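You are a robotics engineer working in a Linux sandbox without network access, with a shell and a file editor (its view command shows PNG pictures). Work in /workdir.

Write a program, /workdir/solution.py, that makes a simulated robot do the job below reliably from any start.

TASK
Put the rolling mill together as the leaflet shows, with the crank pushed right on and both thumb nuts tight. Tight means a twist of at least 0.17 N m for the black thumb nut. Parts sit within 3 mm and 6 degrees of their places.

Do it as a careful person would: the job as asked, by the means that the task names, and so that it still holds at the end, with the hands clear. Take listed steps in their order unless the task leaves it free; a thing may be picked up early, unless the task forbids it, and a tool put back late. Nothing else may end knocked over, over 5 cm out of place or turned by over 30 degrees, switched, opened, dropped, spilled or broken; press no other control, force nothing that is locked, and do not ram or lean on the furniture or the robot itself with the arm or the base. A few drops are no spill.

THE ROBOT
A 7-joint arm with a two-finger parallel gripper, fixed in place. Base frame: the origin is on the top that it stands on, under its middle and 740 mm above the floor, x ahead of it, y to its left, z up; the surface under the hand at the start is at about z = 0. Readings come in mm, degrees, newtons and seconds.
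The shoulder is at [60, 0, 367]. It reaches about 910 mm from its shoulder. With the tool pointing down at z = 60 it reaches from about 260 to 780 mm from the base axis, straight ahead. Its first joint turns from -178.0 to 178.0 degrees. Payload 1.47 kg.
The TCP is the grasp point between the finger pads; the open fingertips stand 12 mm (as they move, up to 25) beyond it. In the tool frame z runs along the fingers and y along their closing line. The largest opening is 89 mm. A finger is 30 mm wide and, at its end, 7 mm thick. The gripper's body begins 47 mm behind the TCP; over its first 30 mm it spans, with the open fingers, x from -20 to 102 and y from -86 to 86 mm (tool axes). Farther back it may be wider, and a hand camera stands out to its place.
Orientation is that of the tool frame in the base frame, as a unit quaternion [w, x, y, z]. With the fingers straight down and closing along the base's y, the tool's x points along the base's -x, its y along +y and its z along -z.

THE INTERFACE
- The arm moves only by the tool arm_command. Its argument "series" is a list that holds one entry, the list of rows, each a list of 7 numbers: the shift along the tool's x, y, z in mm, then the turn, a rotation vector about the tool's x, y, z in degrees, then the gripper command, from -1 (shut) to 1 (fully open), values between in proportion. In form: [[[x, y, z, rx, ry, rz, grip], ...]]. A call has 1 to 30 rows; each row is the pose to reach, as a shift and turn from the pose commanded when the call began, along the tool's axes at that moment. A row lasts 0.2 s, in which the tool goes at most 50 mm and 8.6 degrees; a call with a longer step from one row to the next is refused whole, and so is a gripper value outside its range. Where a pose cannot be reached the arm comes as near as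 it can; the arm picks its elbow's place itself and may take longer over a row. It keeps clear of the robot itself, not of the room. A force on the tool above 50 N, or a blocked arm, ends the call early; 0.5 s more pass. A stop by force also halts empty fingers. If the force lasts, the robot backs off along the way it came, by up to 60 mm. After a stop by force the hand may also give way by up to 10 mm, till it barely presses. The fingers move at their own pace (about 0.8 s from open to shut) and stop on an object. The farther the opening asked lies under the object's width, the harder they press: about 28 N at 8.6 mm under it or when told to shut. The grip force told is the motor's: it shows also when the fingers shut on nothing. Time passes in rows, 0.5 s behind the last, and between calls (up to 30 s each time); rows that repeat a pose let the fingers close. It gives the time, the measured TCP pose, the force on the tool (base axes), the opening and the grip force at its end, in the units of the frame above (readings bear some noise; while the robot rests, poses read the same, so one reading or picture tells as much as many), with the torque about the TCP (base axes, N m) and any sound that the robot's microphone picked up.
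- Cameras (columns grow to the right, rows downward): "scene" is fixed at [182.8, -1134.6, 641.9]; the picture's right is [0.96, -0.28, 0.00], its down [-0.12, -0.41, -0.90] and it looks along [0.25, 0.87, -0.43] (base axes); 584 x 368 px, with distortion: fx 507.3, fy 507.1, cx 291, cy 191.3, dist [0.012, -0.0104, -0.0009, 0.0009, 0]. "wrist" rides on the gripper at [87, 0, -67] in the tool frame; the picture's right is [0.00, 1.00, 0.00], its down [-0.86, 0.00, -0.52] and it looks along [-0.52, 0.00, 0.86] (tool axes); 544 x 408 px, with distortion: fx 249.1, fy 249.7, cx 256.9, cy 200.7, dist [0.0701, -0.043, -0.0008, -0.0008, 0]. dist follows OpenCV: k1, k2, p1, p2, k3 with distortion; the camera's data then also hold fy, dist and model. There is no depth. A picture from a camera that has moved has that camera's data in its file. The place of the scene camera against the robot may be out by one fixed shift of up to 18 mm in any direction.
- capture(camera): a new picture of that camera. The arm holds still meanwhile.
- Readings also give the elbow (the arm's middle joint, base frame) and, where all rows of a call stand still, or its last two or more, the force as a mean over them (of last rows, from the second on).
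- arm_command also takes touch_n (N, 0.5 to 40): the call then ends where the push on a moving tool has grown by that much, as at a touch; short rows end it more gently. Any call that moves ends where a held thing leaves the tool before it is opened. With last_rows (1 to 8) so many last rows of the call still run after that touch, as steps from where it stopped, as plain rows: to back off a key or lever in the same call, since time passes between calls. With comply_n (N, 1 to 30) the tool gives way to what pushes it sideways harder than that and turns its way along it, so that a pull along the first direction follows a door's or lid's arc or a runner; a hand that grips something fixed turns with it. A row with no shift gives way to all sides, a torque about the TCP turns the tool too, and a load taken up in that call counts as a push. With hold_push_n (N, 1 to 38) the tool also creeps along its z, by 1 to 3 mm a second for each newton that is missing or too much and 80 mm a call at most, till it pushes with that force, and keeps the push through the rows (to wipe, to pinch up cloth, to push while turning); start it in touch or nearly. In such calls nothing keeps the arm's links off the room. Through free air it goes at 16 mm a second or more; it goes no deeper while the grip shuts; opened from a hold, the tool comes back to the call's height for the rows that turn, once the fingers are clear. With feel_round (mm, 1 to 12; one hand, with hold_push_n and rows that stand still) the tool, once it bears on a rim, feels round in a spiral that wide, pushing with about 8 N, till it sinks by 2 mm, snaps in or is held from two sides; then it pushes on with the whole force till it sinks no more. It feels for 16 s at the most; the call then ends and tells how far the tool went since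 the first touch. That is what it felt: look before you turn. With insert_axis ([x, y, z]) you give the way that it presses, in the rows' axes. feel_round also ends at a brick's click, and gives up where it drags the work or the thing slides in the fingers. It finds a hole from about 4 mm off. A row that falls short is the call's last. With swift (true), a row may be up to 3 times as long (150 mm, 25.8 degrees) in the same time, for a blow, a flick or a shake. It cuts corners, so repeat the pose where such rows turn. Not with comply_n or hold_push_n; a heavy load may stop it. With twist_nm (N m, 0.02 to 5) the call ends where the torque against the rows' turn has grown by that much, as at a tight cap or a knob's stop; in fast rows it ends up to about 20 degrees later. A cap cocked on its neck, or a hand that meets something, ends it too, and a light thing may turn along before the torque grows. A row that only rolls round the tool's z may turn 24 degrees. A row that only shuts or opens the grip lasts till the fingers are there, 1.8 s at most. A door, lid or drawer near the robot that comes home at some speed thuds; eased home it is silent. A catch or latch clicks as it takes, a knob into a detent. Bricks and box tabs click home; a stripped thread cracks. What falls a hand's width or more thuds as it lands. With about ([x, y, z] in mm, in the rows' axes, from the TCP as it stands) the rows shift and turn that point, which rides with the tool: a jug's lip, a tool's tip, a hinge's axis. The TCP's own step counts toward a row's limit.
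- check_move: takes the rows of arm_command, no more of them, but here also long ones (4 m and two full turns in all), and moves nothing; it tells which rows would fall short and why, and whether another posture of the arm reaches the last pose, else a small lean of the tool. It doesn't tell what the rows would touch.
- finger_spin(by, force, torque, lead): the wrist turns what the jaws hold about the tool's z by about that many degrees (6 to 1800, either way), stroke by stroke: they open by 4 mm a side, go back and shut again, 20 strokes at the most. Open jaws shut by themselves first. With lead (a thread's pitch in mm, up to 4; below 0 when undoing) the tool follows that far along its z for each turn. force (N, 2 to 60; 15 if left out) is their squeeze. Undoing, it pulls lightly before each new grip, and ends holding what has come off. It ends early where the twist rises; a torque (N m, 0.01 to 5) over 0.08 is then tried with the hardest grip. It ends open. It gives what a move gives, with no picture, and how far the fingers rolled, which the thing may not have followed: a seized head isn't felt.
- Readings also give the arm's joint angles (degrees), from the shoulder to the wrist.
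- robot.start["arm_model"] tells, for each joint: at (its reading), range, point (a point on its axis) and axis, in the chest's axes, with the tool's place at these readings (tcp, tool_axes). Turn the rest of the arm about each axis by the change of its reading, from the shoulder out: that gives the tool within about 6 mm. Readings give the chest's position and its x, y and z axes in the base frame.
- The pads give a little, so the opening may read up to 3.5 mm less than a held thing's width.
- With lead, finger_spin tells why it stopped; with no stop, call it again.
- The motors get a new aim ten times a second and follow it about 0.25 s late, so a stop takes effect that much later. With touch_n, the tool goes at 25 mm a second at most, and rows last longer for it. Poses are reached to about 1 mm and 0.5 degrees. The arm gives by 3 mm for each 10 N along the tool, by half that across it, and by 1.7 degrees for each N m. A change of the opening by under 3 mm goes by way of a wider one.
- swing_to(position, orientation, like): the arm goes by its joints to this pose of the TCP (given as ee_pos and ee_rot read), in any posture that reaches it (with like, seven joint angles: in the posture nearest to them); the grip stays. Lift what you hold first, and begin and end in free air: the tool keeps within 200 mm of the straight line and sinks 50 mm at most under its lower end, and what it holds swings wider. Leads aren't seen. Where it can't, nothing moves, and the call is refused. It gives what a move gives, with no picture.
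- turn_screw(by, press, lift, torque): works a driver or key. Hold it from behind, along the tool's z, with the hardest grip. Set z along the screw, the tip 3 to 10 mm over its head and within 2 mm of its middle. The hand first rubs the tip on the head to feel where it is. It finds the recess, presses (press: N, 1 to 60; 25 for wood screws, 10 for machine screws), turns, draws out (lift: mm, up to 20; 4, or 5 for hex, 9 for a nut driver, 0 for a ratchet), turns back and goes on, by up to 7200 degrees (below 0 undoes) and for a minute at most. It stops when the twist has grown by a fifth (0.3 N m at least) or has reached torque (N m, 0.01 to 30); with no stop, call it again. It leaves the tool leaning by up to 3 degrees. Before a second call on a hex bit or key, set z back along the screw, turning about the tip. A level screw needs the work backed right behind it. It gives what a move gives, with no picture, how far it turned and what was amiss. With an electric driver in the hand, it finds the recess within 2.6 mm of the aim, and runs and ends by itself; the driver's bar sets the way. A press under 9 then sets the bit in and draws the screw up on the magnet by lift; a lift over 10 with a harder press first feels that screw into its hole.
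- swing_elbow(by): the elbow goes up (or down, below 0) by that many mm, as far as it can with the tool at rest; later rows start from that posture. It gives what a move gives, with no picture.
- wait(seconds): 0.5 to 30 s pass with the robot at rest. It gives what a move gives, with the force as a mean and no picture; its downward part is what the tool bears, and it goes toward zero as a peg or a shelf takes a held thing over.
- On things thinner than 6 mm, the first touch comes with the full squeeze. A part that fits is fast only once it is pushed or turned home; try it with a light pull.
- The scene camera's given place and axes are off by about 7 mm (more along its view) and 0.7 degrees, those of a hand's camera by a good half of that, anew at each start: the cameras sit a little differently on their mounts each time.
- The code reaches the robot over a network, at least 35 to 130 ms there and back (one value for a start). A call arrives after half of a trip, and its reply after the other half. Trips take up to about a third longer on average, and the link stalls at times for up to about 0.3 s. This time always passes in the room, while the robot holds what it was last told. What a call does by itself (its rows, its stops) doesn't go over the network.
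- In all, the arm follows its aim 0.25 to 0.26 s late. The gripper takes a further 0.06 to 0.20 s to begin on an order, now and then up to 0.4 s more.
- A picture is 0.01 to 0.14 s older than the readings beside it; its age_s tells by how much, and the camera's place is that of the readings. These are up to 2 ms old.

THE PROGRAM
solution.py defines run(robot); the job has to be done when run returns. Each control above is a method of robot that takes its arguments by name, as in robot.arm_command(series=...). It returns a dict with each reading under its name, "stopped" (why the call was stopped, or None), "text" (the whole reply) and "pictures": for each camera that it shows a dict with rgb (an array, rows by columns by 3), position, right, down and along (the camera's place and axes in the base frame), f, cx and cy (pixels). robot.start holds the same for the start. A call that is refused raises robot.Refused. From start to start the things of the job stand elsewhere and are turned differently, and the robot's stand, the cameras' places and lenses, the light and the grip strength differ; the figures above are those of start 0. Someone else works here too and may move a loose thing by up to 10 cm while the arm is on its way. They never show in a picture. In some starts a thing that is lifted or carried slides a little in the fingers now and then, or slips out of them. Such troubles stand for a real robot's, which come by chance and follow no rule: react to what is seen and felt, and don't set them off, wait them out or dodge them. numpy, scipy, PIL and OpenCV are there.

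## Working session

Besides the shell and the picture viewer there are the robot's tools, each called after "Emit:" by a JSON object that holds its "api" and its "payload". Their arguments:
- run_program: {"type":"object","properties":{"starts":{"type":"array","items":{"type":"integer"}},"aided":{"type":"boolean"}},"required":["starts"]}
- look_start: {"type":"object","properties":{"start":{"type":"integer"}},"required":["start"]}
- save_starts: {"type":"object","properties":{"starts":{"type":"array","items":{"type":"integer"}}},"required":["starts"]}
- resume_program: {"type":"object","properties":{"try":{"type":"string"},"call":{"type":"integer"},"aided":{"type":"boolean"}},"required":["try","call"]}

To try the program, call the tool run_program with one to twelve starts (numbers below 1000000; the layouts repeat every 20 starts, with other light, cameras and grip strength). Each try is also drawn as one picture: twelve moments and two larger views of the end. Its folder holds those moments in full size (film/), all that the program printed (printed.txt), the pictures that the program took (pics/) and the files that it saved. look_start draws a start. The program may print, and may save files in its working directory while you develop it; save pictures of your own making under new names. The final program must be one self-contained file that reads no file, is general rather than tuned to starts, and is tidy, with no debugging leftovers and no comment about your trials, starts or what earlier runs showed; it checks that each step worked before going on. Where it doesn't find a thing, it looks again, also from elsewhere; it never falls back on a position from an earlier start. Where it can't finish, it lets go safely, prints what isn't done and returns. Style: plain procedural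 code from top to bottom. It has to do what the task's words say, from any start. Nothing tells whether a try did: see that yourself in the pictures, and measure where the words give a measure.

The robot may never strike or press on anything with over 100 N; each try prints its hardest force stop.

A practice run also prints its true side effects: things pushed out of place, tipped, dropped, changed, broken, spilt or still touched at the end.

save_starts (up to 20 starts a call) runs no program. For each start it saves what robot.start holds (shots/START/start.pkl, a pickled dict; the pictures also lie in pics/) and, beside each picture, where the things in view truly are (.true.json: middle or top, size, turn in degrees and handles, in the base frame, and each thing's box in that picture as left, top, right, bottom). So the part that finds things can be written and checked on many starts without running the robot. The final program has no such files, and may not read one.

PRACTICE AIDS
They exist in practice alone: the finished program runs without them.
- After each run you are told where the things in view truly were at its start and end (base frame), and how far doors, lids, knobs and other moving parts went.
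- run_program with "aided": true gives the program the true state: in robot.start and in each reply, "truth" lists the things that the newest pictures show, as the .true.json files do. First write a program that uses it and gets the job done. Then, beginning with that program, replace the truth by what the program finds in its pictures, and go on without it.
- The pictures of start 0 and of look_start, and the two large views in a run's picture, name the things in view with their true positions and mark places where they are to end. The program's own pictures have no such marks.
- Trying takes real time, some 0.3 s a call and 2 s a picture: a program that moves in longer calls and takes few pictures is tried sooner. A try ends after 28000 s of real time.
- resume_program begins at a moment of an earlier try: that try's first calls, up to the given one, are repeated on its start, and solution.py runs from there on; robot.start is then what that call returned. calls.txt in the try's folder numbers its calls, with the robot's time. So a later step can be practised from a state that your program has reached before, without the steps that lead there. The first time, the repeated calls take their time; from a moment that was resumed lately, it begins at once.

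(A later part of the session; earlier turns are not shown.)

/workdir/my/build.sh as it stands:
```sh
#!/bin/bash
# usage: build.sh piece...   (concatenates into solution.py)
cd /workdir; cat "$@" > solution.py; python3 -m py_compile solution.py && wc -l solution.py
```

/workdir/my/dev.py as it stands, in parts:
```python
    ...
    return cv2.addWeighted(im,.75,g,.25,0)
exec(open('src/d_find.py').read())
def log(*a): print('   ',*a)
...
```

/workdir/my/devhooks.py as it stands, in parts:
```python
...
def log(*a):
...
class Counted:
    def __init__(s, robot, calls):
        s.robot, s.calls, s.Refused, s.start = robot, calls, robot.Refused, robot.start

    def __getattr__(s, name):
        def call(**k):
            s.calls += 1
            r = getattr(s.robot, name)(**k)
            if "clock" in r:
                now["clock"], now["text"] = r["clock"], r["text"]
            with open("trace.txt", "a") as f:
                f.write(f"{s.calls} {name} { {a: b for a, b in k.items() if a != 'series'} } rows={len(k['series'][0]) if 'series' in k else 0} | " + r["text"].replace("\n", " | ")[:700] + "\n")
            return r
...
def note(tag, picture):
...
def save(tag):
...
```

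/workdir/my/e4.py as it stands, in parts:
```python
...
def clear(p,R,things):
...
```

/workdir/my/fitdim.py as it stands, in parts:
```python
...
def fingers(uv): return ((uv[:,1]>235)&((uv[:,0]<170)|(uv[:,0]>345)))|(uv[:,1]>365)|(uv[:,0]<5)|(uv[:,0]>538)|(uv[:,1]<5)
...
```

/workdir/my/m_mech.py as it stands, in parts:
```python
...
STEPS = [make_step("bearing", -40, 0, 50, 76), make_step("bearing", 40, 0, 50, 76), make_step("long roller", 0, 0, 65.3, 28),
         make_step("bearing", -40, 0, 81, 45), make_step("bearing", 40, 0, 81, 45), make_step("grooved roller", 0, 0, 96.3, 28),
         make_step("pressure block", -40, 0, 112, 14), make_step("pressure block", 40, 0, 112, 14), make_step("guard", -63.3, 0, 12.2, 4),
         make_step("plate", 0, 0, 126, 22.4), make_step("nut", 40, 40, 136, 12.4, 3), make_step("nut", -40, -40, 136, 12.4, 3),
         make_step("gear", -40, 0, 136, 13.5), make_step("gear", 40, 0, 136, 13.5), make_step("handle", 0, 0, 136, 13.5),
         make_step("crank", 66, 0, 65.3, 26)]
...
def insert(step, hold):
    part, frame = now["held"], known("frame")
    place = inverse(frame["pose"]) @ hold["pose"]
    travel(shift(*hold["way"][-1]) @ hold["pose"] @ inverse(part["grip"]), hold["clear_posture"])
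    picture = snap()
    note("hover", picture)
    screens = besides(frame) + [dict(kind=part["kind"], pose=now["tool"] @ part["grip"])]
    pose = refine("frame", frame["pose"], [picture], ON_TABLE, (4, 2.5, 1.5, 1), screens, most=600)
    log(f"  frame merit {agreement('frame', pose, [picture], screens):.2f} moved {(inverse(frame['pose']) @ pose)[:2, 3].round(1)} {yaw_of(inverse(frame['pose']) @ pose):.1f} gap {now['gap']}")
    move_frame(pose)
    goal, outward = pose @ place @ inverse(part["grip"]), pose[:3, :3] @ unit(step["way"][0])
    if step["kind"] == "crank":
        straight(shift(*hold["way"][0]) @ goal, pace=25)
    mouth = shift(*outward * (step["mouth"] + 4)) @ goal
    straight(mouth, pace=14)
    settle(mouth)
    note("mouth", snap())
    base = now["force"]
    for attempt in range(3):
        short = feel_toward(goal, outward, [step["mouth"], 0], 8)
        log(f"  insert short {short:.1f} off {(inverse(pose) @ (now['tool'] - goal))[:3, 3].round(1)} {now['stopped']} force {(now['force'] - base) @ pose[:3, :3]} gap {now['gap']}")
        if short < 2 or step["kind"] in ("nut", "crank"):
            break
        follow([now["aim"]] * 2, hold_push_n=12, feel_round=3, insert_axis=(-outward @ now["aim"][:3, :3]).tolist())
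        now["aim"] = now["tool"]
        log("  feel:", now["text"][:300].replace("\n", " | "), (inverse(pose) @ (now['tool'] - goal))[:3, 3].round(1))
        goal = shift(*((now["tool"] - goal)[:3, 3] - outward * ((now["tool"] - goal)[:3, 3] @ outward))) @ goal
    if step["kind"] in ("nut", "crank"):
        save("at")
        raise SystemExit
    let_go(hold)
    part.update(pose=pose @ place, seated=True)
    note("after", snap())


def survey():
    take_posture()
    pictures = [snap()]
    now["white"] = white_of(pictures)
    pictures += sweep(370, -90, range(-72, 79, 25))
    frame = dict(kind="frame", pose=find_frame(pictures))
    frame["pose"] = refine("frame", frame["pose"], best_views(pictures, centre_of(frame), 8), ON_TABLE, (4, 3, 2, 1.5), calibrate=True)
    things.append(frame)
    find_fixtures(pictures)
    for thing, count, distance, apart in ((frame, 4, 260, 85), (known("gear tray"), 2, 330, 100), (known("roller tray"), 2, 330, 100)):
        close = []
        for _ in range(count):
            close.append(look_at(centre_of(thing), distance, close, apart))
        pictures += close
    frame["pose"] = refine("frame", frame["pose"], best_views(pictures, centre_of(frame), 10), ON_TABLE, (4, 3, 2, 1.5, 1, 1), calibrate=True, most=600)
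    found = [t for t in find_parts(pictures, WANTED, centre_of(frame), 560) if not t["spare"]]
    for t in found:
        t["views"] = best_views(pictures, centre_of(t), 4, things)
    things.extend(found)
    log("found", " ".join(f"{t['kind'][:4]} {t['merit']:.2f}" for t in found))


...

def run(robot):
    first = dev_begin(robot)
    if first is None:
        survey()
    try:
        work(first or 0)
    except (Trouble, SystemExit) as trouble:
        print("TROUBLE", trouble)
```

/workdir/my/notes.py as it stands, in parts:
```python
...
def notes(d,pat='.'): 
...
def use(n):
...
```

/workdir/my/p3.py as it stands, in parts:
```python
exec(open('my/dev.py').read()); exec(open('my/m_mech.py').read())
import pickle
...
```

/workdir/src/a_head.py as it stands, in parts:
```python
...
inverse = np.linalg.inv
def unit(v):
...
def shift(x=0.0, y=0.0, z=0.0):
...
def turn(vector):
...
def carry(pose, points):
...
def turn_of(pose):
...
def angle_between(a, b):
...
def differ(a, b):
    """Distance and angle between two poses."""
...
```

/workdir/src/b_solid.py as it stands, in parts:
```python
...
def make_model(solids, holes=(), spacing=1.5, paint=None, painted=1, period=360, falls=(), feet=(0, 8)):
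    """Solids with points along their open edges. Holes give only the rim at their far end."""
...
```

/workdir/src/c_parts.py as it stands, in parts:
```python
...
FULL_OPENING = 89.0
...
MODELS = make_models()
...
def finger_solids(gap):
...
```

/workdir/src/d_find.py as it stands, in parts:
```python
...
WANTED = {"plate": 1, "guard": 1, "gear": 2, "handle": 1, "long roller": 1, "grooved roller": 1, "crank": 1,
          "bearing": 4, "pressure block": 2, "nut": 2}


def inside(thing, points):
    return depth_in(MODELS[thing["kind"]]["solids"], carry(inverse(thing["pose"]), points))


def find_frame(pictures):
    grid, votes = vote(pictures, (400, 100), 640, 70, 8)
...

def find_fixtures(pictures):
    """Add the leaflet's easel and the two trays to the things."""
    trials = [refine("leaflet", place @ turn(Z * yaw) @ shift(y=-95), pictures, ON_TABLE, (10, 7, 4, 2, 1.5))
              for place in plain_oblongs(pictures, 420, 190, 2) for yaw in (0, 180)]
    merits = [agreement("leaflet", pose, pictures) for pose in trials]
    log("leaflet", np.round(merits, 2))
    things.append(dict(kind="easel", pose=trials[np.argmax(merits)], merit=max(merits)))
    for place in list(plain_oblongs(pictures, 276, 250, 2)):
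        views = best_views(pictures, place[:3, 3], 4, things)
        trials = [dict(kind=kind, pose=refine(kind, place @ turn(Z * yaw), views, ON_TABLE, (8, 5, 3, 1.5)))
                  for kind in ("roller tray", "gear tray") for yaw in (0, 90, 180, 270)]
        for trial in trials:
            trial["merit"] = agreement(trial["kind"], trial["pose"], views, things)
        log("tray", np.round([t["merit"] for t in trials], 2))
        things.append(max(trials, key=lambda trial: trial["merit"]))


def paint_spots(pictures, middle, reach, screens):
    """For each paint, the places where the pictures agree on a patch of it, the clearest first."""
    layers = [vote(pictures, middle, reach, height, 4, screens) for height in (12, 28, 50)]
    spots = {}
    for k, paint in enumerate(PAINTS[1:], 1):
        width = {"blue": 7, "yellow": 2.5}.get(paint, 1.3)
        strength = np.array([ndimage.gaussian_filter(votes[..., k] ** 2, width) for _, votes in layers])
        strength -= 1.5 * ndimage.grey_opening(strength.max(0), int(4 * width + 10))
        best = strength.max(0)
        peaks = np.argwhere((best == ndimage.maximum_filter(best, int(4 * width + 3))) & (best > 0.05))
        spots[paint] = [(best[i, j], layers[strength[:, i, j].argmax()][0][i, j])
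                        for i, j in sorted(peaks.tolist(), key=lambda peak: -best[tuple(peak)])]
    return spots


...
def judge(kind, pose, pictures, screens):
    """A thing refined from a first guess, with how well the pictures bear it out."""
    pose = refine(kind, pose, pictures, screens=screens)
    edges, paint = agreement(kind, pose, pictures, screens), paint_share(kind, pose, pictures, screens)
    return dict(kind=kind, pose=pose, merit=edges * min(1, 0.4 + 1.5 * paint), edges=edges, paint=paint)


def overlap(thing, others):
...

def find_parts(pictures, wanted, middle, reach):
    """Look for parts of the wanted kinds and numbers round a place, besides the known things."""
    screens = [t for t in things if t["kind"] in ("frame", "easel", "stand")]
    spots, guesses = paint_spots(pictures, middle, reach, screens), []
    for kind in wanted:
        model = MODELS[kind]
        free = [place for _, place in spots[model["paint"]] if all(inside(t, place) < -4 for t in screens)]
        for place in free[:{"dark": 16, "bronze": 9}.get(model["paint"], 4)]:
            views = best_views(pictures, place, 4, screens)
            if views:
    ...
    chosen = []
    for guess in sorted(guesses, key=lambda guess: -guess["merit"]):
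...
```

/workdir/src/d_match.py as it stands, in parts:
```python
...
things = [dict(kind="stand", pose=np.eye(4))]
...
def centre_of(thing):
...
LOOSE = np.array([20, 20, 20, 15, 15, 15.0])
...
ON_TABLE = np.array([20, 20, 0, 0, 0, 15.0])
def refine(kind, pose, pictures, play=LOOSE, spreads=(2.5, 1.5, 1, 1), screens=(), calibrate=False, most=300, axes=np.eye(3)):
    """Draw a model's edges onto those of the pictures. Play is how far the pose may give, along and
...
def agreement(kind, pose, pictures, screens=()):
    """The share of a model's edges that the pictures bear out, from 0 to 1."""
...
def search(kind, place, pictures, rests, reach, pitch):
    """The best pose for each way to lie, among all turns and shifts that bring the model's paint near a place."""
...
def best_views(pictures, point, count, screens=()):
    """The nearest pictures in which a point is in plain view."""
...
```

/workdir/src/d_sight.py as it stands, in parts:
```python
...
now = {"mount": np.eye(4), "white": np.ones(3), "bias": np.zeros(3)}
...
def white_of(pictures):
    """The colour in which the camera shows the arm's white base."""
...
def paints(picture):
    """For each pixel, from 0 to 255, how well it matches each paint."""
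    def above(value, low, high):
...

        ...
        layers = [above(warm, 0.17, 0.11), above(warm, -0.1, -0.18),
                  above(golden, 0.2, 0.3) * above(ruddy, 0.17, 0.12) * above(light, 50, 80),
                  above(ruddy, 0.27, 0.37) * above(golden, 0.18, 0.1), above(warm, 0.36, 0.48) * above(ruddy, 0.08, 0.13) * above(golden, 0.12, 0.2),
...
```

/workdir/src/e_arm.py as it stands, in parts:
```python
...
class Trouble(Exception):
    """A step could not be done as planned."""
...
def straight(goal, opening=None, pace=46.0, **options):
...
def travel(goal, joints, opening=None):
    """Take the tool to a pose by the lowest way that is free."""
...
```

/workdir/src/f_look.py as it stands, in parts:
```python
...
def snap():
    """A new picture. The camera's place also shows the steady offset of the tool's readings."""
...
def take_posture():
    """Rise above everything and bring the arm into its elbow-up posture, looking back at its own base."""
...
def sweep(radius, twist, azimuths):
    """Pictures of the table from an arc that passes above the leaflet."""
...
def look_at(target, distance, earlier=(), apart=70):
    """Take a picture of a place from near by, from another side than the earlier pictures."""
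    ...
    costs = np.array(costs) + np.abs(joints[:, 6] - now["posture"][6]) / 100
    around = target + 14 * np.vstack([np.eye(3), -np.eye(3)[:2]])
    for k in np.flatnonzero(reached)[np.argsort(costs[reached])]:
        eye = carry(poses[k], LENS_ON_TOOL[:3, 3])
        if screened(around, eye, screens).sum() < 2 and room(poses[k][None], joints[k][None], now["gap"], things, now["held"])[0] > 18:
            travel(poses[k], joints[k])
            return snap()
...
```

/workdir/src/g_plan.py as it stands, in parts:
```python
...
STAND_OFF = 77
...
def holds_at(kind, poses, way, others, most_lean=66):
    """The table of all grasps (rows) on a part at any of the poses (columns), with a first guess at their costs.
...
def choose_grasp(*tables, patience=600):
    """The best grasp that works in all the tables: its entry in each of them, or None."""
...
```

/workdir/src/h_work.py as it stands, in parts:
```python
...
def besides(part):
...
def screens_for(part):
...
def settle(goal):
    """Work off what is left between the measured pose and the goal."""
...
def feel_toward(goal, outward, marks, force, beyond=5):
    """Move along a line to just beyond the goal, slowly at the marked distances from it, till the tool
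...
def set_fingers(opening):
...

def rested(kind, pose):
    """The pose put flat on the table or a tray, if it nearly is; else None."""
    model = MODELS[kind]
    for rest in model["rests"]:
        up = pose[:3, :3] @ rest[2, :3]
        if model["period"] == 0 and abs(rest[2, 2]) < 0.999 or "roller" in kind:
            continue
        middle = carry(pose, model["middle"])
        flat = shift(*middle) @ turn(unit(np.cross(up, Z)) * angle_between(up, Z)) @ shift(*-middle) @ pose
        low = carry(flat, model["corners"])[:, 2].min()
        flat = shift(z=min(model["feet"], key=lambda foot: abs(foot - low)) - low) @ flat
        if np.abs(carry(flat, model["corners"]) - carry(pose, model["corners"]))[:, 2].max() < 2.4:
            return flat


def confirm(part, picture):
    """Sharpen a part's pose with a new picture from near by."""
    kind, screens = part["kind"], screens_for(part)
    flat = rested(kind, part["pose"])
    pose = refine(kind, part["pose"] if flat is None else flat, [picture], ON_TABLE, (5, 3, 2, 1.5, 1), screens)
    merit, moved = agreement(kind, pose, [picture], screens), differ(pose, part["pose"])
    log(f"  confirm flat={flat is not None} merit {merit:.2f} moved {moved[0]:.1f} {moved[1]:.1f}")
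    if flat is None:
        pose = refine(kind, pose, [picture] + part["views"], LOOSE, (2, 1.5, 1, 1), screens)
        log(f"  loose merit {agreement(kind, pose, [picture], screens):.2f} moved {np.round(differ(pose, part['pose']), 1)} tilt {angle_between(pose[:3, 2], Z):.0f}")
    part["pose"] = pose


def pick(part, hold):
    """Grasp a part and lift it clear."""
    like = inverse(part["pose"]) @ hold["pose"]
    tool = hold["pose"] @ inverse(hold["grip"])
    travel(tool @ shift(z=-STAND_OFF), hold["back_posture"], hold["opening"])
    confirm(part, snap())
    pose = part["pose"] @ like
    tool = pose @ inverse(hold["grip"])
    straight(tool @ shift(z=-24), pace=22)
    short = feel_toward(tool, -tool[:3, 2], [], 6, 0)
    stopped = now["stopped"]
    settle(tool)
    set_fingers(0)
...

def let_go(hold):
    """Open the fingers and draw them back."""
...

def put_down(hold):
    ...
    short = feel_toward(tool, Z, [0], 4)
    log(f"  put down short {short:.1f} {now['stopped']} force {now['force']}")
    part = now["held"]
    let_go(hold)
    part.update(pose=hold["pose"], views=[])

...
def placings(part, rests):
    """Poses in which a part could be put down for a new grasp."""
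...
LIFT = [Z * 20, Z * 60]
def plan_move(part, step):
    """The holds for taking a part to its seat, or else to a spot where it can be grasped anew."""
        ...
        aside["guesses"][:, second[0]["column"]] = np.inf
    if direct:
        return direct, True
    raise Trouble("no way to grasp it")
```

```bash
cd /workdir; python3 - <<'E'
def sub(f,a,b,n=1):
    s=open(f).read(); assert a in s,(f,a); open(f,'w').write(s.replace(a,b) if n==0 else s.replace(a,b,n))
s=open('src/d_find.py').read()
i=s.index('def find_fixtures('); j=s.index('def paint_spots(')
s=s[:i]+'''def find_easel(pictures):
    trials = [refine("leaflet", place @ turn(Z * yaw) @ shift(y=-95), pictures, ON_TABLE, (10, 7, 4, 2, 1.5))
              for place in plain_oblongs(pictures, 420, 190, 2) for yaw in (0, 180)]
    merits = [agreement("leaflet", pose, pictures) for pose in trials]
    return dict(kind="easel", pose=trials[np.argmax(merits)], merit=max(merits))


def find_trays(pictures, places):
    """Which tray lies at which of two places, and how it is turned."""
    fits = {}
    for (k, place), kind in itertools.product(enumerate(places), BERTHS):
        views = best_views(pictures, place[:3, 3], 5, things)
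        poses = [refine(kind, place @ turn(Z * yaw), views, ON_TABLE, (8, 5, 3, 1.5)) for yaw in (0, 90, 180, 270)]
        trials = [dict(kind=kind, pose=pose, merit=agreement(kind, pose, views, things)) for pose in poses]
        log("tray", k, kind, np.round([t["merit"] for t in trials], 2))
        fits[k, kind] = max(trials, key=merit_of)
    return max(([fits[k, "roller tray"], fits[1 - k, "gear tray"]] for k in (0, 1)), key=lambda pair: sum(map(merit_of, pair)))


'''+s[j:]
s=s.replace('''          "bearing": 4, "pressure block": 2, "nut": 2}
''','''          "bearing": 4, "pressure block": 2, "nut": 2}
BERTHS = {"roller tray": [(kind, shift(0, y, 28) @ turn(Z * yaw)) for kind in ("long roller", "grooved roller") for y in (34, 99) for yaw in (0, 180)],
          "gear tray": [("gear", shift(x, -40, 16)) for x in (-85, 0)]}


def merit_of(thing):
    return thing["merit"]
''')
i=s.index('def find_parts(')
s=s[:i]+'''def leanings(kind):
    """The ways a part may lie, also with one side up on a tray's edge."""
    model, rests = MODELS[kind], []
    for rest in model["rests"]:
        upright = abs(rest[2, 2]) > 0.999
        sides = range(0, max(1, model["period"]) if upright else 360, 60 if upright else 90)
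        rests += [rest] + [turn(carry(turn(Z * side), X * 18)) @ rest for side in sides if model["radius"] < 45]
    return rests


def find_parts(pictures, wanted, middle, reach, closely=False):
    """Look round a place for parts of the wanted kinds, besides the known things. The likeliest come first."""
    screens = [t for t in things if t["kind"] in ("frame", "easel", "stand") or t.get("seated")]
    spots, guesses = paint_spots(pictures, middle, reach, screens), []
    for kind in wanted:
        model = MODELS[kind]
        taken = screens + [t for t in things if t["kind"] in WANTED]
        free = [place for _, place in spots[model["paint"]] if all(inside(t, place) < -4 for t in taken)]
        free = sorted(free[:6], key=lambda place: np.linalg.norm(place - middle))[:3] if closely else free[:{"dark": 16, "bronze": 9}.get(model["paint"], 4)]
        starts = [(tray["pose"] @ berth) for tray in things for k, berth in BERTHS.get(tray["kind"], ()) if k == kind]
        for place in free:
            views = best_views(pictures, place, 4, screens)
            found = search(kind, place, views, leanings(kind) if closely else model["rests"], 18 if kind in ("plate", "guard") else 9,
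                           2.25 if closely else 3) if views else []
            guesses += [judge(kind, pose, views, screens) for score, pose in found[:6 if closely else 2] if score > 0.1]
        for pose in starts:
            guesses.append(judge(kind, pose, best_views(pictures, pose[:3, 3], 4, screens), screens))
    chosen = []
    for guess in sorted(guesses, key=merit_of, reverse=True):
        if guess["merit"] > 0.25 and not overlap(guess, things + chosen):
            chosen.append(guess)
    return chosen
'''
s=s.replace('''    return dict(kind=kind, pose=pose, merit=edges * min(1, 0.4 + 1.5 * paint), edges=edges, paint=paint)''','''    return dict(kind=kind, pose=pose, merit=edges * min(1, 0.4 + 1.5 * paint), edges=edges, paint=paint, views=pictures)''')
open('src/d_find.py','w').write(s)

s=open('src/h_work.py').read()
i=s.index('def rested('); j=s.index('def let_go(')
s=s[:i]+'''def rested(kind, pose):
    """The pose put flat on the table or a tray, if it nearly is; else None."""
    model = MODELS[kind]
    axis = X if "roller" in kind else Z if model["period"] == 0 else None
    for rest in model["rests"]:
        up = pose[:3, :3] @ rest[2, :3]
        if axis is not None:
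            along, rise = pose[:3, :3] @ axis, rest[2, :3] @ axis
            up = rise * along + np.sqrt(max(0, 1 - rise ** 2)) * unit(Z - along[2] * along)
        middle = carry(pose, model["middle"])
        flat = shift(*middle) @ turn(unit(np.cross(up, Z)) * angle_between(up, Z)) @ shift(*-middle) @ pose
        low = carry(flat, model["corners"])[:, 2].min()
        flat = shift(z=min(model["feet"], key=lambda foot: abs(foot - low)) - low) @ flat
        if np.abs(carry(flat, model["corners"]) - carry(pose, model["corners"]))[:, 2].max() < 2.4:
            return flat


def examine(kind, place):
    """Look at a place from two sides for a part of that kind. The part, or None."""
    views = []
    for _ in range(2):
        views.append(look_at(place, 150 + 1.2 * MODELS[kind]["radius"], views))
    note("examine", views[0]); note("examine2", views[1])
    found = find_parts(views, [kind], place, 120, closely=True)
    log("  examine", kind, place.round(), [(round(t["merit"], 2), centre_of(t).round().tolist(), round(angle_between(t["pose"][:3, 2], Z))) for t in found])
    found = [part for part in found if part["merit"] > 0.35]
    if found:
        part = max(found, key=lambda part: part["merit"] - np.linalg.norm(centre_of(part) - place) / 600)
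        part["sure"] = np.linalg.norm(centre_of(part) - place) < 45
        things.append(part)
        return part


def confirm(part, picture):
    """Sharpen a part's pose with a new picture from near by."""
    kind, screens = part["kind"], screens_for(part)
    flat = rested(kind, part["pose"])
    pose = refine(kind, part["pose"] if flat is None else flat, [picture], ON_TABLE, (5, 3, 2, 1.5, 1), screens)
    merit, moved = agreement(kind, pose, [picture], screens), differ(pose, part["pose"])
    log(f"  confirm flat={flat is not None} merit {merit:.2f} moved {moved[0]:.1f} {moved[1]:.1f}")
    if flat is None:
        pose = refine(kind, pose, [picture] + part["views"], LOOSE, (2, 1.5, 1, 1), screens)
        merit = agreement(kind, pose, [picture], screens)
        log(f"  loose merit {merit:.2f} moved {np.round(differ(pose, part['pose']), 1)} tilt {angle_between(pose[:3, 2], Z):.0f}")
    if merit < 0.33 or moved[0] > 5:
        raise Trouble("it doesn't lie as it seemed to")
    part["pose"] = pose


def measure_grip(picture):
    """Read from a picture how the part sits between the fingers."""
    part, tool = now["held"], now["tool"]
    MODELS["fingers"] = make_model(finger_solids(now["gap"] + 1)[::2], spacing=9)
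    views, screens = [dict(picture, free=np.ones_like(picture["free"]))], [dict(kind="fingers", pose=tool)]
    first, o = tool @ part["grip"], "  grip"
    for play in ([9, 9, 9, 0, 9, 0], [9, 9, 0, 0, 9, 0]):
        pose = refine(part["kind"], first, views, np.array(play), (5, 3, 2, 1.5, 1, 1), screens, axes=tool[:3, :3], most=400)
        d = (carry(pose, MODELS[part["kind"]]["middle"]) - carry(first, MODELS[part["kind"]]["middle"])) @ tool[:3, :3]
        o += f" {agreement(part['kind'], pose, views, screens):.2f} {d.round(1)} {(turn_of(pose @ inverse(first)) @ tool[:3, :3])[1]:.1f}"
    log(o)
    part["grip"] = inverse(tool) @ pose


def pick(part, hold):
    """Grasp a part and lift it clear."""
    like = inverse(part["pose"]) @ hold["pose"]
    tool = hold["pose"] @ inverse(hold["grip"])
    travel(tool @ shift(z=-STAND_OFF), hold["back_posture"], hold["opening"])
    part["sure"] = False
    picture = snap()
    note("before", picture)
    confirm(part, picture)
    pose = part["pose"] @ like
    tool = pose @ inverse(hold["grip"])
    straight(tool @ shift(z=-24), pace=22)
    short = feel_toward(tool, -tool[:3, 2], [], 6, 0)
    stopped = now["stopped"]
    set_fingers(0)
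    log(f"  grasp short {short:.1f} {stopped} off {(inverse(tool) @ now['tool'])[:3, 3].round(1)} gap {now['gap']} of {hold['width']} force {now['force']}")
    if not -4.5 < now["gap"] - hold["width"] < 2.5:
        set_fingers(hold["opening"])
        straight(tool @ shift(z=-STAND_OFF), pace=20)
        raise Trouble("the grasp missed")
    picture = snap()
    miss = (inverse(now["tool"]) @ tool)[:3, 3]
    things[:] = besides(part)
    part.update(grip=shift(miss[0], 0, miss[2]) @ hold["grip"], gap=now["gap"])
    now["held"] = part
    note("closed", picture)
    measure_grip(picture)
    straight(shift(*hold["way"][-1]) @ tool, pace=20)
    now["posture"] = hold["clear_posture"]
    log(f"  lifted gap {now['gap']} force {now['force']}")


'''+s[j:]
s=s.replace('''    part.update(pose=hold["pose"], views=[])''','''    part.update(pose=hold["pose"], views=[], sure=True)''')
s=s.replace('''    if direct:
        return direct, True
    raise Trouble("no way to grasp it")''','''    if direct:
        return direct, True
    aside = holds_at(kind, placings(part, MODELS[kind]["rests"]), LIFT, others)
    for table in ("costs", "guesses"):
        aside[table] += [angle_between(pose[:3, 2], Z) / 10 for pose in aside["poses"]]
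    first = choose_grasp(lying, aside)
    if not first:
        raise Trouble("no way to grasp it")
    return first, False''')
open('src/h_work.py','w').write(s)

s=open('my/m_mech.py').read()
i=s.index('def survey():'); j=s.index('def run(')
s=s[:i]+'''def views_of(place, count, distance, apart):
    views = []
    for _ in range(count):
        views.append(look_at(place, distance, views, apart))
    return views


def survey():
    take_posture()
    pictures = [snap()]
    now["white"] = white_of(pictures)
    pictures += sweep(370, -90, range(-72, 79, 25))
    frame = dict(kind="frame", pose=find_frame(pictures))
    frame["pose"] = refine("frame", frame["pose"], best_views(pictures, centre_of(frame), 8), ON_TABLE, (4, 3, 2, 1.5), calibrate=True)
    things.append(frame)
    things.append(find_easel(pictures))
    pictures += views_of(centre_of(frame), 4, 260, 85)
    frame["pose"] = refine("frame", frame["pose"], best_views(pictures, centre_of(frame), 10), ON_TABLE, (4, 3, 2, 1.5, 1, 1), calibrate=True, most=600)
    places = list(plain_oblongs(pictures, 276, 250, 2))
    for place in sorted(places, key=lambda place: differ(place, now["tool"])[0]):
        pictures += views_of(place[:3, 3], 2, 330, 100)
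    things.extend(find_trays(pictures, places))
    for part in find_parts(pictures, WANTED, centre_of(frame), 560):
        if sum(t["kind"] == part["kind"] for t in things) < WANTED[part["kind"]]:
            part["sure"] = part["merit"] > 0.5 and rested(part["kind"], part["pose"]) is not None and (part["pose"][2, 2] > 0.9 or "roller" in part["kind"])
            things.append(part)
    log("found", " ".join(f"{t['kind'][:4]} {t['merit']:.2f}{'' if t.get('sure', 1) else '?'}" for t in things[2:]))


def work(first):
    for number, step in list(enumerate(STEPS))[first:]:
        for attempt in range(6):
            save(number)
            parts = sorted([t for t in things if t["kind"] == step["kind"] and not t.get("seated")], key=lambda t: -t["merit"])
            if not parts:
                raise Trouble("none " + step["kind"])
            part = parts[0]
            if not part.get("sure"):
                things[:] = besides(part)
                examine(part["kind"], centre_of(part))
                continue
            (first_hold, second_hold), direct = plan_move(part, step)
            log(f"{number} {step['kind']} direct={direct} cost {first_hold['cost']:.1f} call {now['robot'].calls} t={now['clock']:.0f}")
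            try:
                pick(part, first_hold)
            except Trouble as trouble:
                log("  trouble:", trouble)
                continue
            if direct:
                insert(step, second_hold)
                break
            put_down(second_hold)
        else:
            raise Trouble("gave up")


'''+s[j:]
s=s.replace('''    screens = besides(frame)''','''    measure_grip(picture)
    screens = besides(frame)''')
s=s.replace('''    settle(mouth)
    note("mouth", snap())
''','''    log("  mouth off", (inverse(pose) @ (now['tool'] - mouth))[:3, 3].round(1))
''')
s=s.replace("{now['stopped']} force","{bool(now['stopped'])} force")
open('my/m_mech.py','w').write(s)
sub('src/h_work.py',"{now['stopped']} force","{bool(now['stopped'])} force")
sub('my/devhooks.py','''            with open("trace.txt", "a") as f:
''','''            extra = ""
            if "ee_pos" in r:
                w, x, y, z = r["ee_rot"]
                T = shift(*r["ee_pos"]); T[:3, :3] = Rotation.from_quat([x, y, z, w]).as_matrix()
                if name == "arm_command" and not r["stopped"] and s.cmd is not None and set(k) <= {"series", "touch_n"}:
                    row = k["series"][0][-1]
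                    s.cmd = s.cmd @ shift(*row[:3]) @ turn(np.array(row[3:6]))
                    extra = f"ERR {(T - s.cmd)[:3, 3].round(2).tolist()} {turn_of(T @ inverse(s.cmd)).round(2).tolist()} "
                else:
                    s.cmd = T
            with open("trace.txt", "a") as f:
                f.write(extra)
''')
sub('my/devhooks.py','robot.Refused, robot.start','robot.Refused, robot.start\n        s.cmd = None')
E
ls runs/014_start11/state*; echo /workdir/runs/014_start11/state_4_121.pkl > my/resume.txt;  my/build.sh $(cat my/pieces) my/devhooks.py my/m_mech.py
```

```text
runs/014_start11/state_0_36.pkl
runs/014_start11/state_1_58.pkl
runs/014_start11/state_2_79.pkl
runs/014_start11/state_3_100.pkl
runs/014_start11/state_4_121.pkl
1434 solution.py
```

Emit:
{"api": "resume_program", "payload": {"try": "runs/014_start11", "call": 121}}

```text
start 11: the program ran to its end; ended at 300 s after 82 calls; force stops 0; side effects: none; picture: runs/015_start11/film.png
truly, at the start (base frame, mm): rolling mill frame middle [482.0, 2.0, 74.0], turned 47.0 degrees; bronze bearing block middle [405.0, -129.0, 24.0], turned 103.0 degrees; bronze bearing block middle [453.0, -301.0, 20.0], turned -175.0 degrees; bronze bearing block middle [306.0, -397.0, 19.0], turned 88.0 degrees; bronze bearing block middle [294.0, -17.0, 20.0], turned -144.0 degrees; long shaft roller middle [264.0, -124.0, 28.0], turned 43.0 degrees; steel pressure block middle [601.0, -154.0, 6.0], turned -76.0 degrees; grooved roller middle [299.0, -181.0, 28.0], turned 43.0 degrees; steel pressure block middle [298.0, -285.0, 14.0], turned -70.0 degrees; yellow gear guard middle [386.0, 42.0, 54.0], turned -63.0 degrees; mill top plate middle [552.0, 164.0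, 28.0], turned 24.0 degrees; brass adjusting gear middle [661.0, 74.0, 21.0], turned 45.0 degrees; brass adjusting gear middle [721.0, 134.0, 21.0], turned 45.0 degrees; red adjusting handle middle [776.0, 233.0, 34.0], turned 71.0 degrees; rolling mill crank middle [722.0, 301.0, 37.0], turned 86.0 degrees; black thumb nut middle [642.0, -53.0, 8.0], turned -141.0 degrees
truly, at the end (base frame, mm): rolling mill frame middle [482.0, 2.0, 74.0], turned 47.0 degrees; bronze bearing block middle [465.0, -17.0, 66.0], turned 47.0 degrees; bronze bearing block middle [520.0, 43.0, 66.0], turned -134.0 degrees; bronze bearing block middle [520.0, 42.0, 97.0], turned 46.0 degrees; bronze bearing block middle [465.0, -17.0, 97.0], turned -133.0 degrees; long shaft roller middle [498.0, 19.0, 66.0], turned 47.0 degrees; steel pressure block middle [465.0, -16.0, 118.0], turned -133.0 degrees; grooved roller middle [489.0, 9.0, 97.0], turned 47.0 degrees; steel pressure block middle [520.0, 43.0, 118.0], turned -133.0 degrees; yellow gear guard middle [386.0, 42.0, 54.0], turned -63.0 degrees; mill top plate middle [552.0, 164.0, 28.0], turned 24.0 degrees; brass adjusting gear middle [661.0, 74.0, 21.0], turned 45.0 degrees; brass adjusting gear middle [721.0, 134.0, 21.0], turned 45.0 degrees; red adjusting handle middle [776.0, 233.0, 34.0], turned 71.0 degrees; rolling mill crank middle [722.0, 301.0, 37.0], turned 86.0 degrees; black thumb nut middle [642.0, -53.0, 8.0], turned -141.0 degrees
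4.1
  mouth off [-0.  -1.4 -0.8]
  insert short -0.3 off [-0.4 -0.  -0.3] True force [0.9852636  2.16315872 0.9       ] gap 24.1
  examine grooved roller [ 297. -180.   26.] [(np.float64(0.54), [297.0, -181.0, 28.0], 2)]
5 grooved roller direct=True cost 0.1 call 144 t=216
  confirm flat=True merit 0.45 moved 0.9 2.0
  grasp short 0.6 None off [-1.2 -0.5 -0.7] gap 29.1 of 30 force [ 0.13 -0.23  0.67]
  grip 0.51 [ 0.5  0.5 -0.8] 1.1 0.49 [-0.3  0.4 -0. ] 0.7
  lifted gap 29.1 force [-0.2 -0.5 -3.5]
  grip 0.49 [-0.6 -0.  -0.3] 0.5 0.49 [-0.9 -0.1 -0. ] 0.4
  frame merit 0.56 moved [-0.1 -0.1] -0.1 gap 29.1
  mouth off [0.2 0.4 0.9]
  insert short 1.6 off [ 0.4 -1.1  1.6] True force [ 0.4161878  -0.29459755  1.8       ] gap 29.1
  examine pressure block [ 601. -154.    6.] [(np.float64(0.72), [600.0, -154.0, 6.0], 2)]
6 pressure block direct=True cost 2.8 call 163 t=242
  confirm flat=True merit 0.68 moved 0.8 2.1
  grasp short 0.1 None off [-0.6  0.4 -0.2] gap 23.9 of 24 force [-0.2   0.37 -0.14]
  grip 0.63 [-1.4  0.3  0.6] -2.3 0.63 [-1.1  0.4 -0. ] -2.8
  lifted gap 23.9 force [-0.4 -0.5 -0.1]
  grip 0.77 [0.3 0.1 0.4] 1.8 0.76 [ 0.6  0.1 -0. ] 1.9
  frame merit 0.67 moved [-0.2  0.8] -0.2 gap 23.9
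  mouth off [-0.3  0.1  0.1]
  insert short 0.3 off [ 0.7 -0.6  0.3] True force [-0.55149404  0.5795294   1.        ] gap 23.9
  examine pressure block [ 297. -285.   12.] [(np.float64(0.72), [297.0, -286.0, 15.0], 2)]
7 pressure block direct=True cost 2.1 call 182 t=266
  confirm flat=True merit 0.82 moved 1.4 2.4
  grasp short -0.2 None off [0.2 0.1 0.1] gap 23.9 of 24 force [-0.14 -0.05  0.52]
  grip 0.69 [-1.2  0.4  1.1] -3.0 0.65 [-0.5  0.4 -0. ] -3.6
  lifted gap 23.9 force [-0.4 -1.1 -0.4]
  grip 0.77 [-0.4 -0.   3.1] -4.7 0.60 [ 2.5  0.  -0. ] -1.6
  frame merit 0.70 moved [ 0.2 -0.2] 0.5 gap 23.9
  mouth off [0.1 0.7 0.4]
  insert short 2.1 off [-0.5 -1.2  2.1] True force [ 2.04784231 -2.19233708  0.3       ] gap 23.9
  feel: clock: 292.1 | ee_pos: [513.4, 49.9, 141.3] | ee_rot: [0.025, 0.929, -0.367, 0.039] | ft_force: [-0.9, -0.4, 0.8] | mean force: [0.77, -1.56, 7.48] | ft_torque: [-0.04, -0.03, 0.0] | finger_gap: 23.9 | gripper_force: 25.8 | joint angles: [-32.3, 19.4, 39.0, 132.5, -31.4, 33.3, 74.5] | elbow: [195.1, -45.5, 631.6] | joi [ 1.2 -1.7  1.7]
  insert short 1.7 off [-0.4  0.1  1.7] True force [-0.35094004  0.08271089  1.7       ] gap 23.9
  examine guard [385.  43.  55.] [(np.float64(0.31), [297.0, 19.0, 34.0], 86)]
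TROUBLE none guard
```

```bash
cd /workdir; grep -h ERR runs/015_start11/trace.txt | cut -c1-75 | head -60 | awk '{print $2,$3,$4,$5,$6,$7,$8,$10}' | column -c 200; cat > my/x1.py <<'E'
__name__='x'; exec(open('my/notes.py').read())
N=notes(sys.argv[1],'examine'); 
V=[use(n) for f,n in N[-2:]]
sp=paint_spots(V,np.array([385,43,55.]),120,[t for t in things if t["kind"] in ("frame", "easel", "stand") or t.get("seated")])
print(sp['yellow'])
cv2.imwrite('my/t.png',np.hstack([np.vstack([p['rgb'][::2,::2,::-1],cv2.cvtColor(paints(p)[::2,::2,2],8)]) for p in V]))
E
python3 my/x1.py runs/015_start11
```

```text
[(np.float64(0.21968204217182152), array([293.,  27.,  12.])), (np.float64(0.18190138619992846), array([349.,  91.,  28.]))]bash: column: command not found
```

View /workdir/my/t.png

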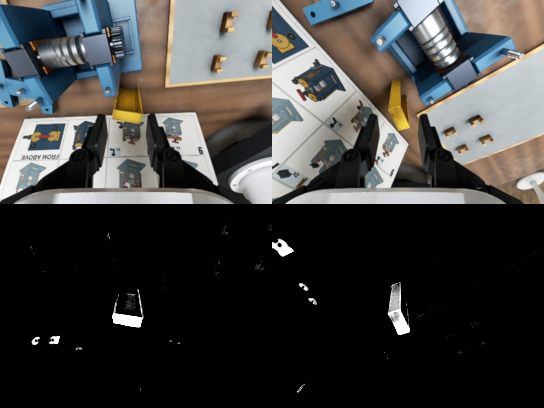

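```bash
cd /workdir; cat >> my/x1.py <<'E'
for p,pts in zip(V,([(254,205),(258,220),(240,205)],[(262,215),(250,195),(258,245)])):
    for u,v in pts:
        r,g,b=p['rgb'][v-1:v+2,u-1:u+2].mean((0,1))/now['white']+6; print(round(r),round(g),round(b),'warm %.2f ruddy %.2f golden %.2f'%((r-b)/(r+b),(r-g)/(r+g),(g-b)/(g+b)))
E
python3 my/x1.py runs/015_start11 | tail -6; grep -h ERR runs/015_start11/trace.txt | sed 's/ERR //; s/|.*//; s/arm_command//' | tr '\n' ';' | cut -c1-3500
```

```text
160 115 24 warm 0.74 ruddy 0.16 golden 0.66
107 74 10 warm 0.83 ruddy 0.19 golden 0.77
129 92 19 warm 0.74 ruddy 0.17 golden 0.65
91 56 9 warm 0.82 ruddy 0.24 golden 0.72
188 144 37 warm 0.67 ruddy 0.13 golden 0.59
238 204 65 warm 0.57 ruddy 0.08 golden 0.52
[2.14, -1.51, -0.69] [-0.09, 0.21, -0.02] 124  {} rows=8 ;[2.47, -1.75, -0.05] [-0.14, 0.16, -0.05] 126  {} rows=4 ;[-0.08, -0.53, -1.05] [-0.17, 0.35, 0.08] 128  {} rows=3 ;[1.25, -1.33, 0.02] [-0.19, 0.38, 0.09] 129  {'touch_n': 6} rows=14 ;[1.25, -1.33, 0.02] [-0.19, 0.38, 0.09] 130  {} rows=1 ;[2.22, -0.07, 0.28] [0.0, 0.32, 0.09] 132  {} rows=3 ;[1.94, -2.12, -1.11] [-0.14, -0.04, 0.0] 133  {} rows=17 ;[2.91, -1.92, -2.63] [-0.09, 0.3, -0.27] 135  {} rows=3 ;[1.2, 0.1, -0.1] [-0.0, 0.0, -0.0] 137  {} rows=1 ;[-0.45, 0.02, -0.7] [0.0, -0.0, 0.0] 138  {} rows=2 ;[-0.64, 0.46, -0.2] [0.0, 0.0, 0.0] 139  {} rows=2 ;[-2.7, 1.37, -0.95] [0.03, -0.28, -0.43] 141  {} rows=9 ;[0.03, 0.38, -0.31] [0.05, -0.33, -0.38] 143  {} rows=8 ;[0.02, 1.21, -0.78] [0.07, -0.02, -0.21] 145  {} rows=3 ;[1.36, 1.25, -0.3] [-0.13, -0.08, -0.29] 147  {} rows=3 ;[-0.7, 0.52, 0.09] [-0.14, -0.18, -0.31] 148  {'touch_n': 6} rows=15 ;[-0.9, 0.62, 0.19] [-0.14, -0.18, -0.31] 149  {} rows=1 ;[-1.64, 2.28, -0.67] [-0.1, -0.16, -0.19] 151  {} rows=3 ;[0.17, 0.35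, -1.88] [-0.13, 0.1, -0.21] 152  {} rows=11 ;[-0.11, 0.82, 0.2] [0.16, -0.11, -0.07] 154  {} rows=4 ;[-0.4, 0.3, 0.0] [-0.33, 0.48, -0.0] 156  {} rows=1 ;[-0.75, 0.62, 0.0] [-0.39, 0.33, -0.0] 157  {} rows=2 ;[-0.66, -0.37, 0.11] [-0.39, 0.33, -0.11] 158  {} rows=2 ;[-1.56, 0.99, 0.15] [-0.21, 0.43, -0.13] 160  {} rows=7 ;[-1.33, 0.91, -0.52] [-0.07, 0.31, -0.09] 162  {} rows=12 ;[-1.06, 0.01, -0.88] [-0.35, 0.26, -0.01] 164  {} rows=8 ;[-2.24, 0.46, -1.0] [-0.29, 0.57, 0.05] 166  {} rows=3 ;[-2.44, -0.82, -0.33] [-0.3, 0.64, 0.09] 167  {'touch_n': 6} rows=14 ;[-2.34, -0.52, -0.23] [-0.29, 0.64, -0.49] 168  {} rows=1 ;[-1.65, 0.92, -0.63] [-0.39, 0.51, -0.13] 170  {} rows=3 ;[-0.35, 1.24, -1.78] [-0.13, 0.66, -0.17] 171  {} rows=13 ;[-0.76, 0.89, -0.45] [-0.55, 0.2, -0.11] 173  {} rows=3 ;[-0.6, -0.2, -0.1] [0.0, 0.0, 0.04] 175  {} rows=1 ;[-1.58, -0.47, 0.0] [0.11, -0.04, 0.0] 176  {} rows=2 ;[-1.71, 0.69, -1.49] [0.11, -0.04, 0.04] 177  {} rows=2 ;[-4.32, -0.01, 1.1] [-0.08, 0.5, -0.13] 179  {} rows=10 ;[-1.73, -0.92, 0.75] [0.18, 0.35, 0.23] 181  {} rows=8 ;[-0.56, -0.44, 1.03] [-0.12, 0.33, -0.39] 183  {} rows=2 ;[-0.58, -0.89, 1.55] [0.19, 0.43, -0.15] 185  {} rows=3 ;[-1.36, -0.54, 0.73] [0.25, 0.48, -0.17] 186  {'touch_n': 6} rows=15 ;[-1.36, -0.54, 0.83] [0.25, 0.48, -0.17] 187  {} rows=1 ;[-1.54, -0.32, 0.08] [0.04, 0.38, -0.08] 189  {} rows=4 ;[-0.77, 0.29, -0.99] [-0.0, 0.22, 0.14] 190  {} rows=15 ;[-0.77, -0.16, -0.06] [-0.09, 0.34, 0.14] 192  {} rows=3 ;[0.8, -0.0, -0.1] [0.47, -0.06, 0.02] 196  {} rows=1 ;[0.4, -0.25, -0.29] [0.32, -0.13, 0.01] 197  {} rows=2 ;[0.03, 0.9, 0.83] [0.43, -0.17, -0.09] 198  {} rows=2 ;[-1.05, 0.06, 0.42] [0.24, -0.08, 0.19] 200  {} rows=3 ;[0.65, 0.06, -0.23] [-0.03, -0.25, 0.05] 202  {} rows=8 ;
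```

```bash
cd /workdir; python3 - <<'E'
def sub(f,a,b,n=1):
    s=open(f).read(); assert a in s,(f,a); open(f,'w').write(s.replace(a,b) if n==0 else s.replace(a,b,n))
sub('src/d_sight.py','above(golden, 0.2, 0.3) * above(ruddy, 0.17, 0.12) * above(light, 50, 80)','above(golden, 0.2, 0.3) * above(ruddy - 0.2 * golden, 0.12, 0.06) * above(light, 50, 80)')
sub('src/d_find.py','for height in (12, 28, 50)]','for height in (12, 28, 50, 100)]')
sub('src/d_find.py','middle, reach, closely=False):','middle, reach, closely=False, hints=()):')
sub('src/d_find.py','''starts = [(tray["pose"] @ berth) for''','''starts = [*hints] + [tray["pose"] @ berth for''')
sub('src/d_find.py','pictures, pose[:3, 3], 4, screens)','pictures, centre_of(dict(kind=kind, pose=pose)), 4, screens)')
sub('src/h_work.py','''def examine(kind, place):
    """Look at a place from two sides for a part of that kind. The part, or None."""
    views = []
''','''def examine(part):
    """Look from two sides at where a part was thought to be, and put what is found there in its stead."""
    kind, place, views = part["kind"], centre_of(part), []
''')
sub('src/h_work.py','''    found = find_parts(views, [kind], place, 120, closely=True)''','''    things[:] = besides(part)
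    found = find_parts(views, [kind], place, 120, closely=True, hints=[part["pose"]])''')
sub('src/h_work.py','(round(t["merit"], 2),','(round(float(t["merit"]), 2),')
sub('my/m_mech.py','''                things[:] = besides(part)
                examine(part["kind"], centre_of(part))''','''                examine(part)''')
sub('src/f_look.py','''now["gap"], things, now["held"])[0] > 18:
            travel(poses[k], joints[k])''','''gap, things, now["held"])[0] > 18:
            travel(poses[k], joints[k], None if now["held"] else gap)''')
sub('src/f_look.py','''    around = target +''','''    gap = now["gap"] if now["held"] else FULL_OPENING
    around = target +''')
sub('my/m_mech.py','now["text"][:300].replace("\\n", " | ")','now["stopped"], now["text"].split("\\n")[-1]')
E
ls runs/015_start11/state_8*; echo /workdir/runs/015_start11/state_8_199.pkl > my/resume.txt;  my/build.sh $(cat my/pieces) my/devhooks.py my/m_mech.py; grep hold_push runs/015_start11/trace.txt; tail -3 runs/015_start11/calls.txt
```

```text
runs/015_start11/state_8_199.pkl
runs/015_start11/state_8_203.pkl
1435 solution.py
194 arm_command {'hold_push_n': 12, 'feel_round': 3, 'insert_axis': [-0.09107484659270185, -3.9955706675884475e-18, 0.9958440501996035]} rows=2 | clock: 292.1 | ee_pos: [513.4, 49.9, 141.3] | ee_rot: [0.025, 0.929, -0.367, 0.039] | ft_force: [-0.9, -0.4, 0.8] | mean force: [0.77, -1.56, 7.48] | ft_torque: [-0.04, -0.03, 0.0] | finger_gap: 23.9 | gripper_force: 25.8 | joint angles: [-32.3, 19.4, 39.0, 132.5, -31.4, 33.3, 74.5] | elbow: [195.1, -45.5, 631.6] | joints allow a turn about the tool's z of: [110.0, -270.0] | the tool went since the first touch: [1.1, 0.9, -0.3] | chest position: [-0.2, 0.0, 367.0] | chest axes: [[1.0, 0.0, 0.0], [0.0, 1.0, 0.0], [0.0, 0.0, 1.0]] | stopped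 in row 2: it sank and bears again, or is held from two sides; the commanded pose is now the measured one
201 297.5 s capture
202 299.7 s arm_command
203 299.7 s capture
```

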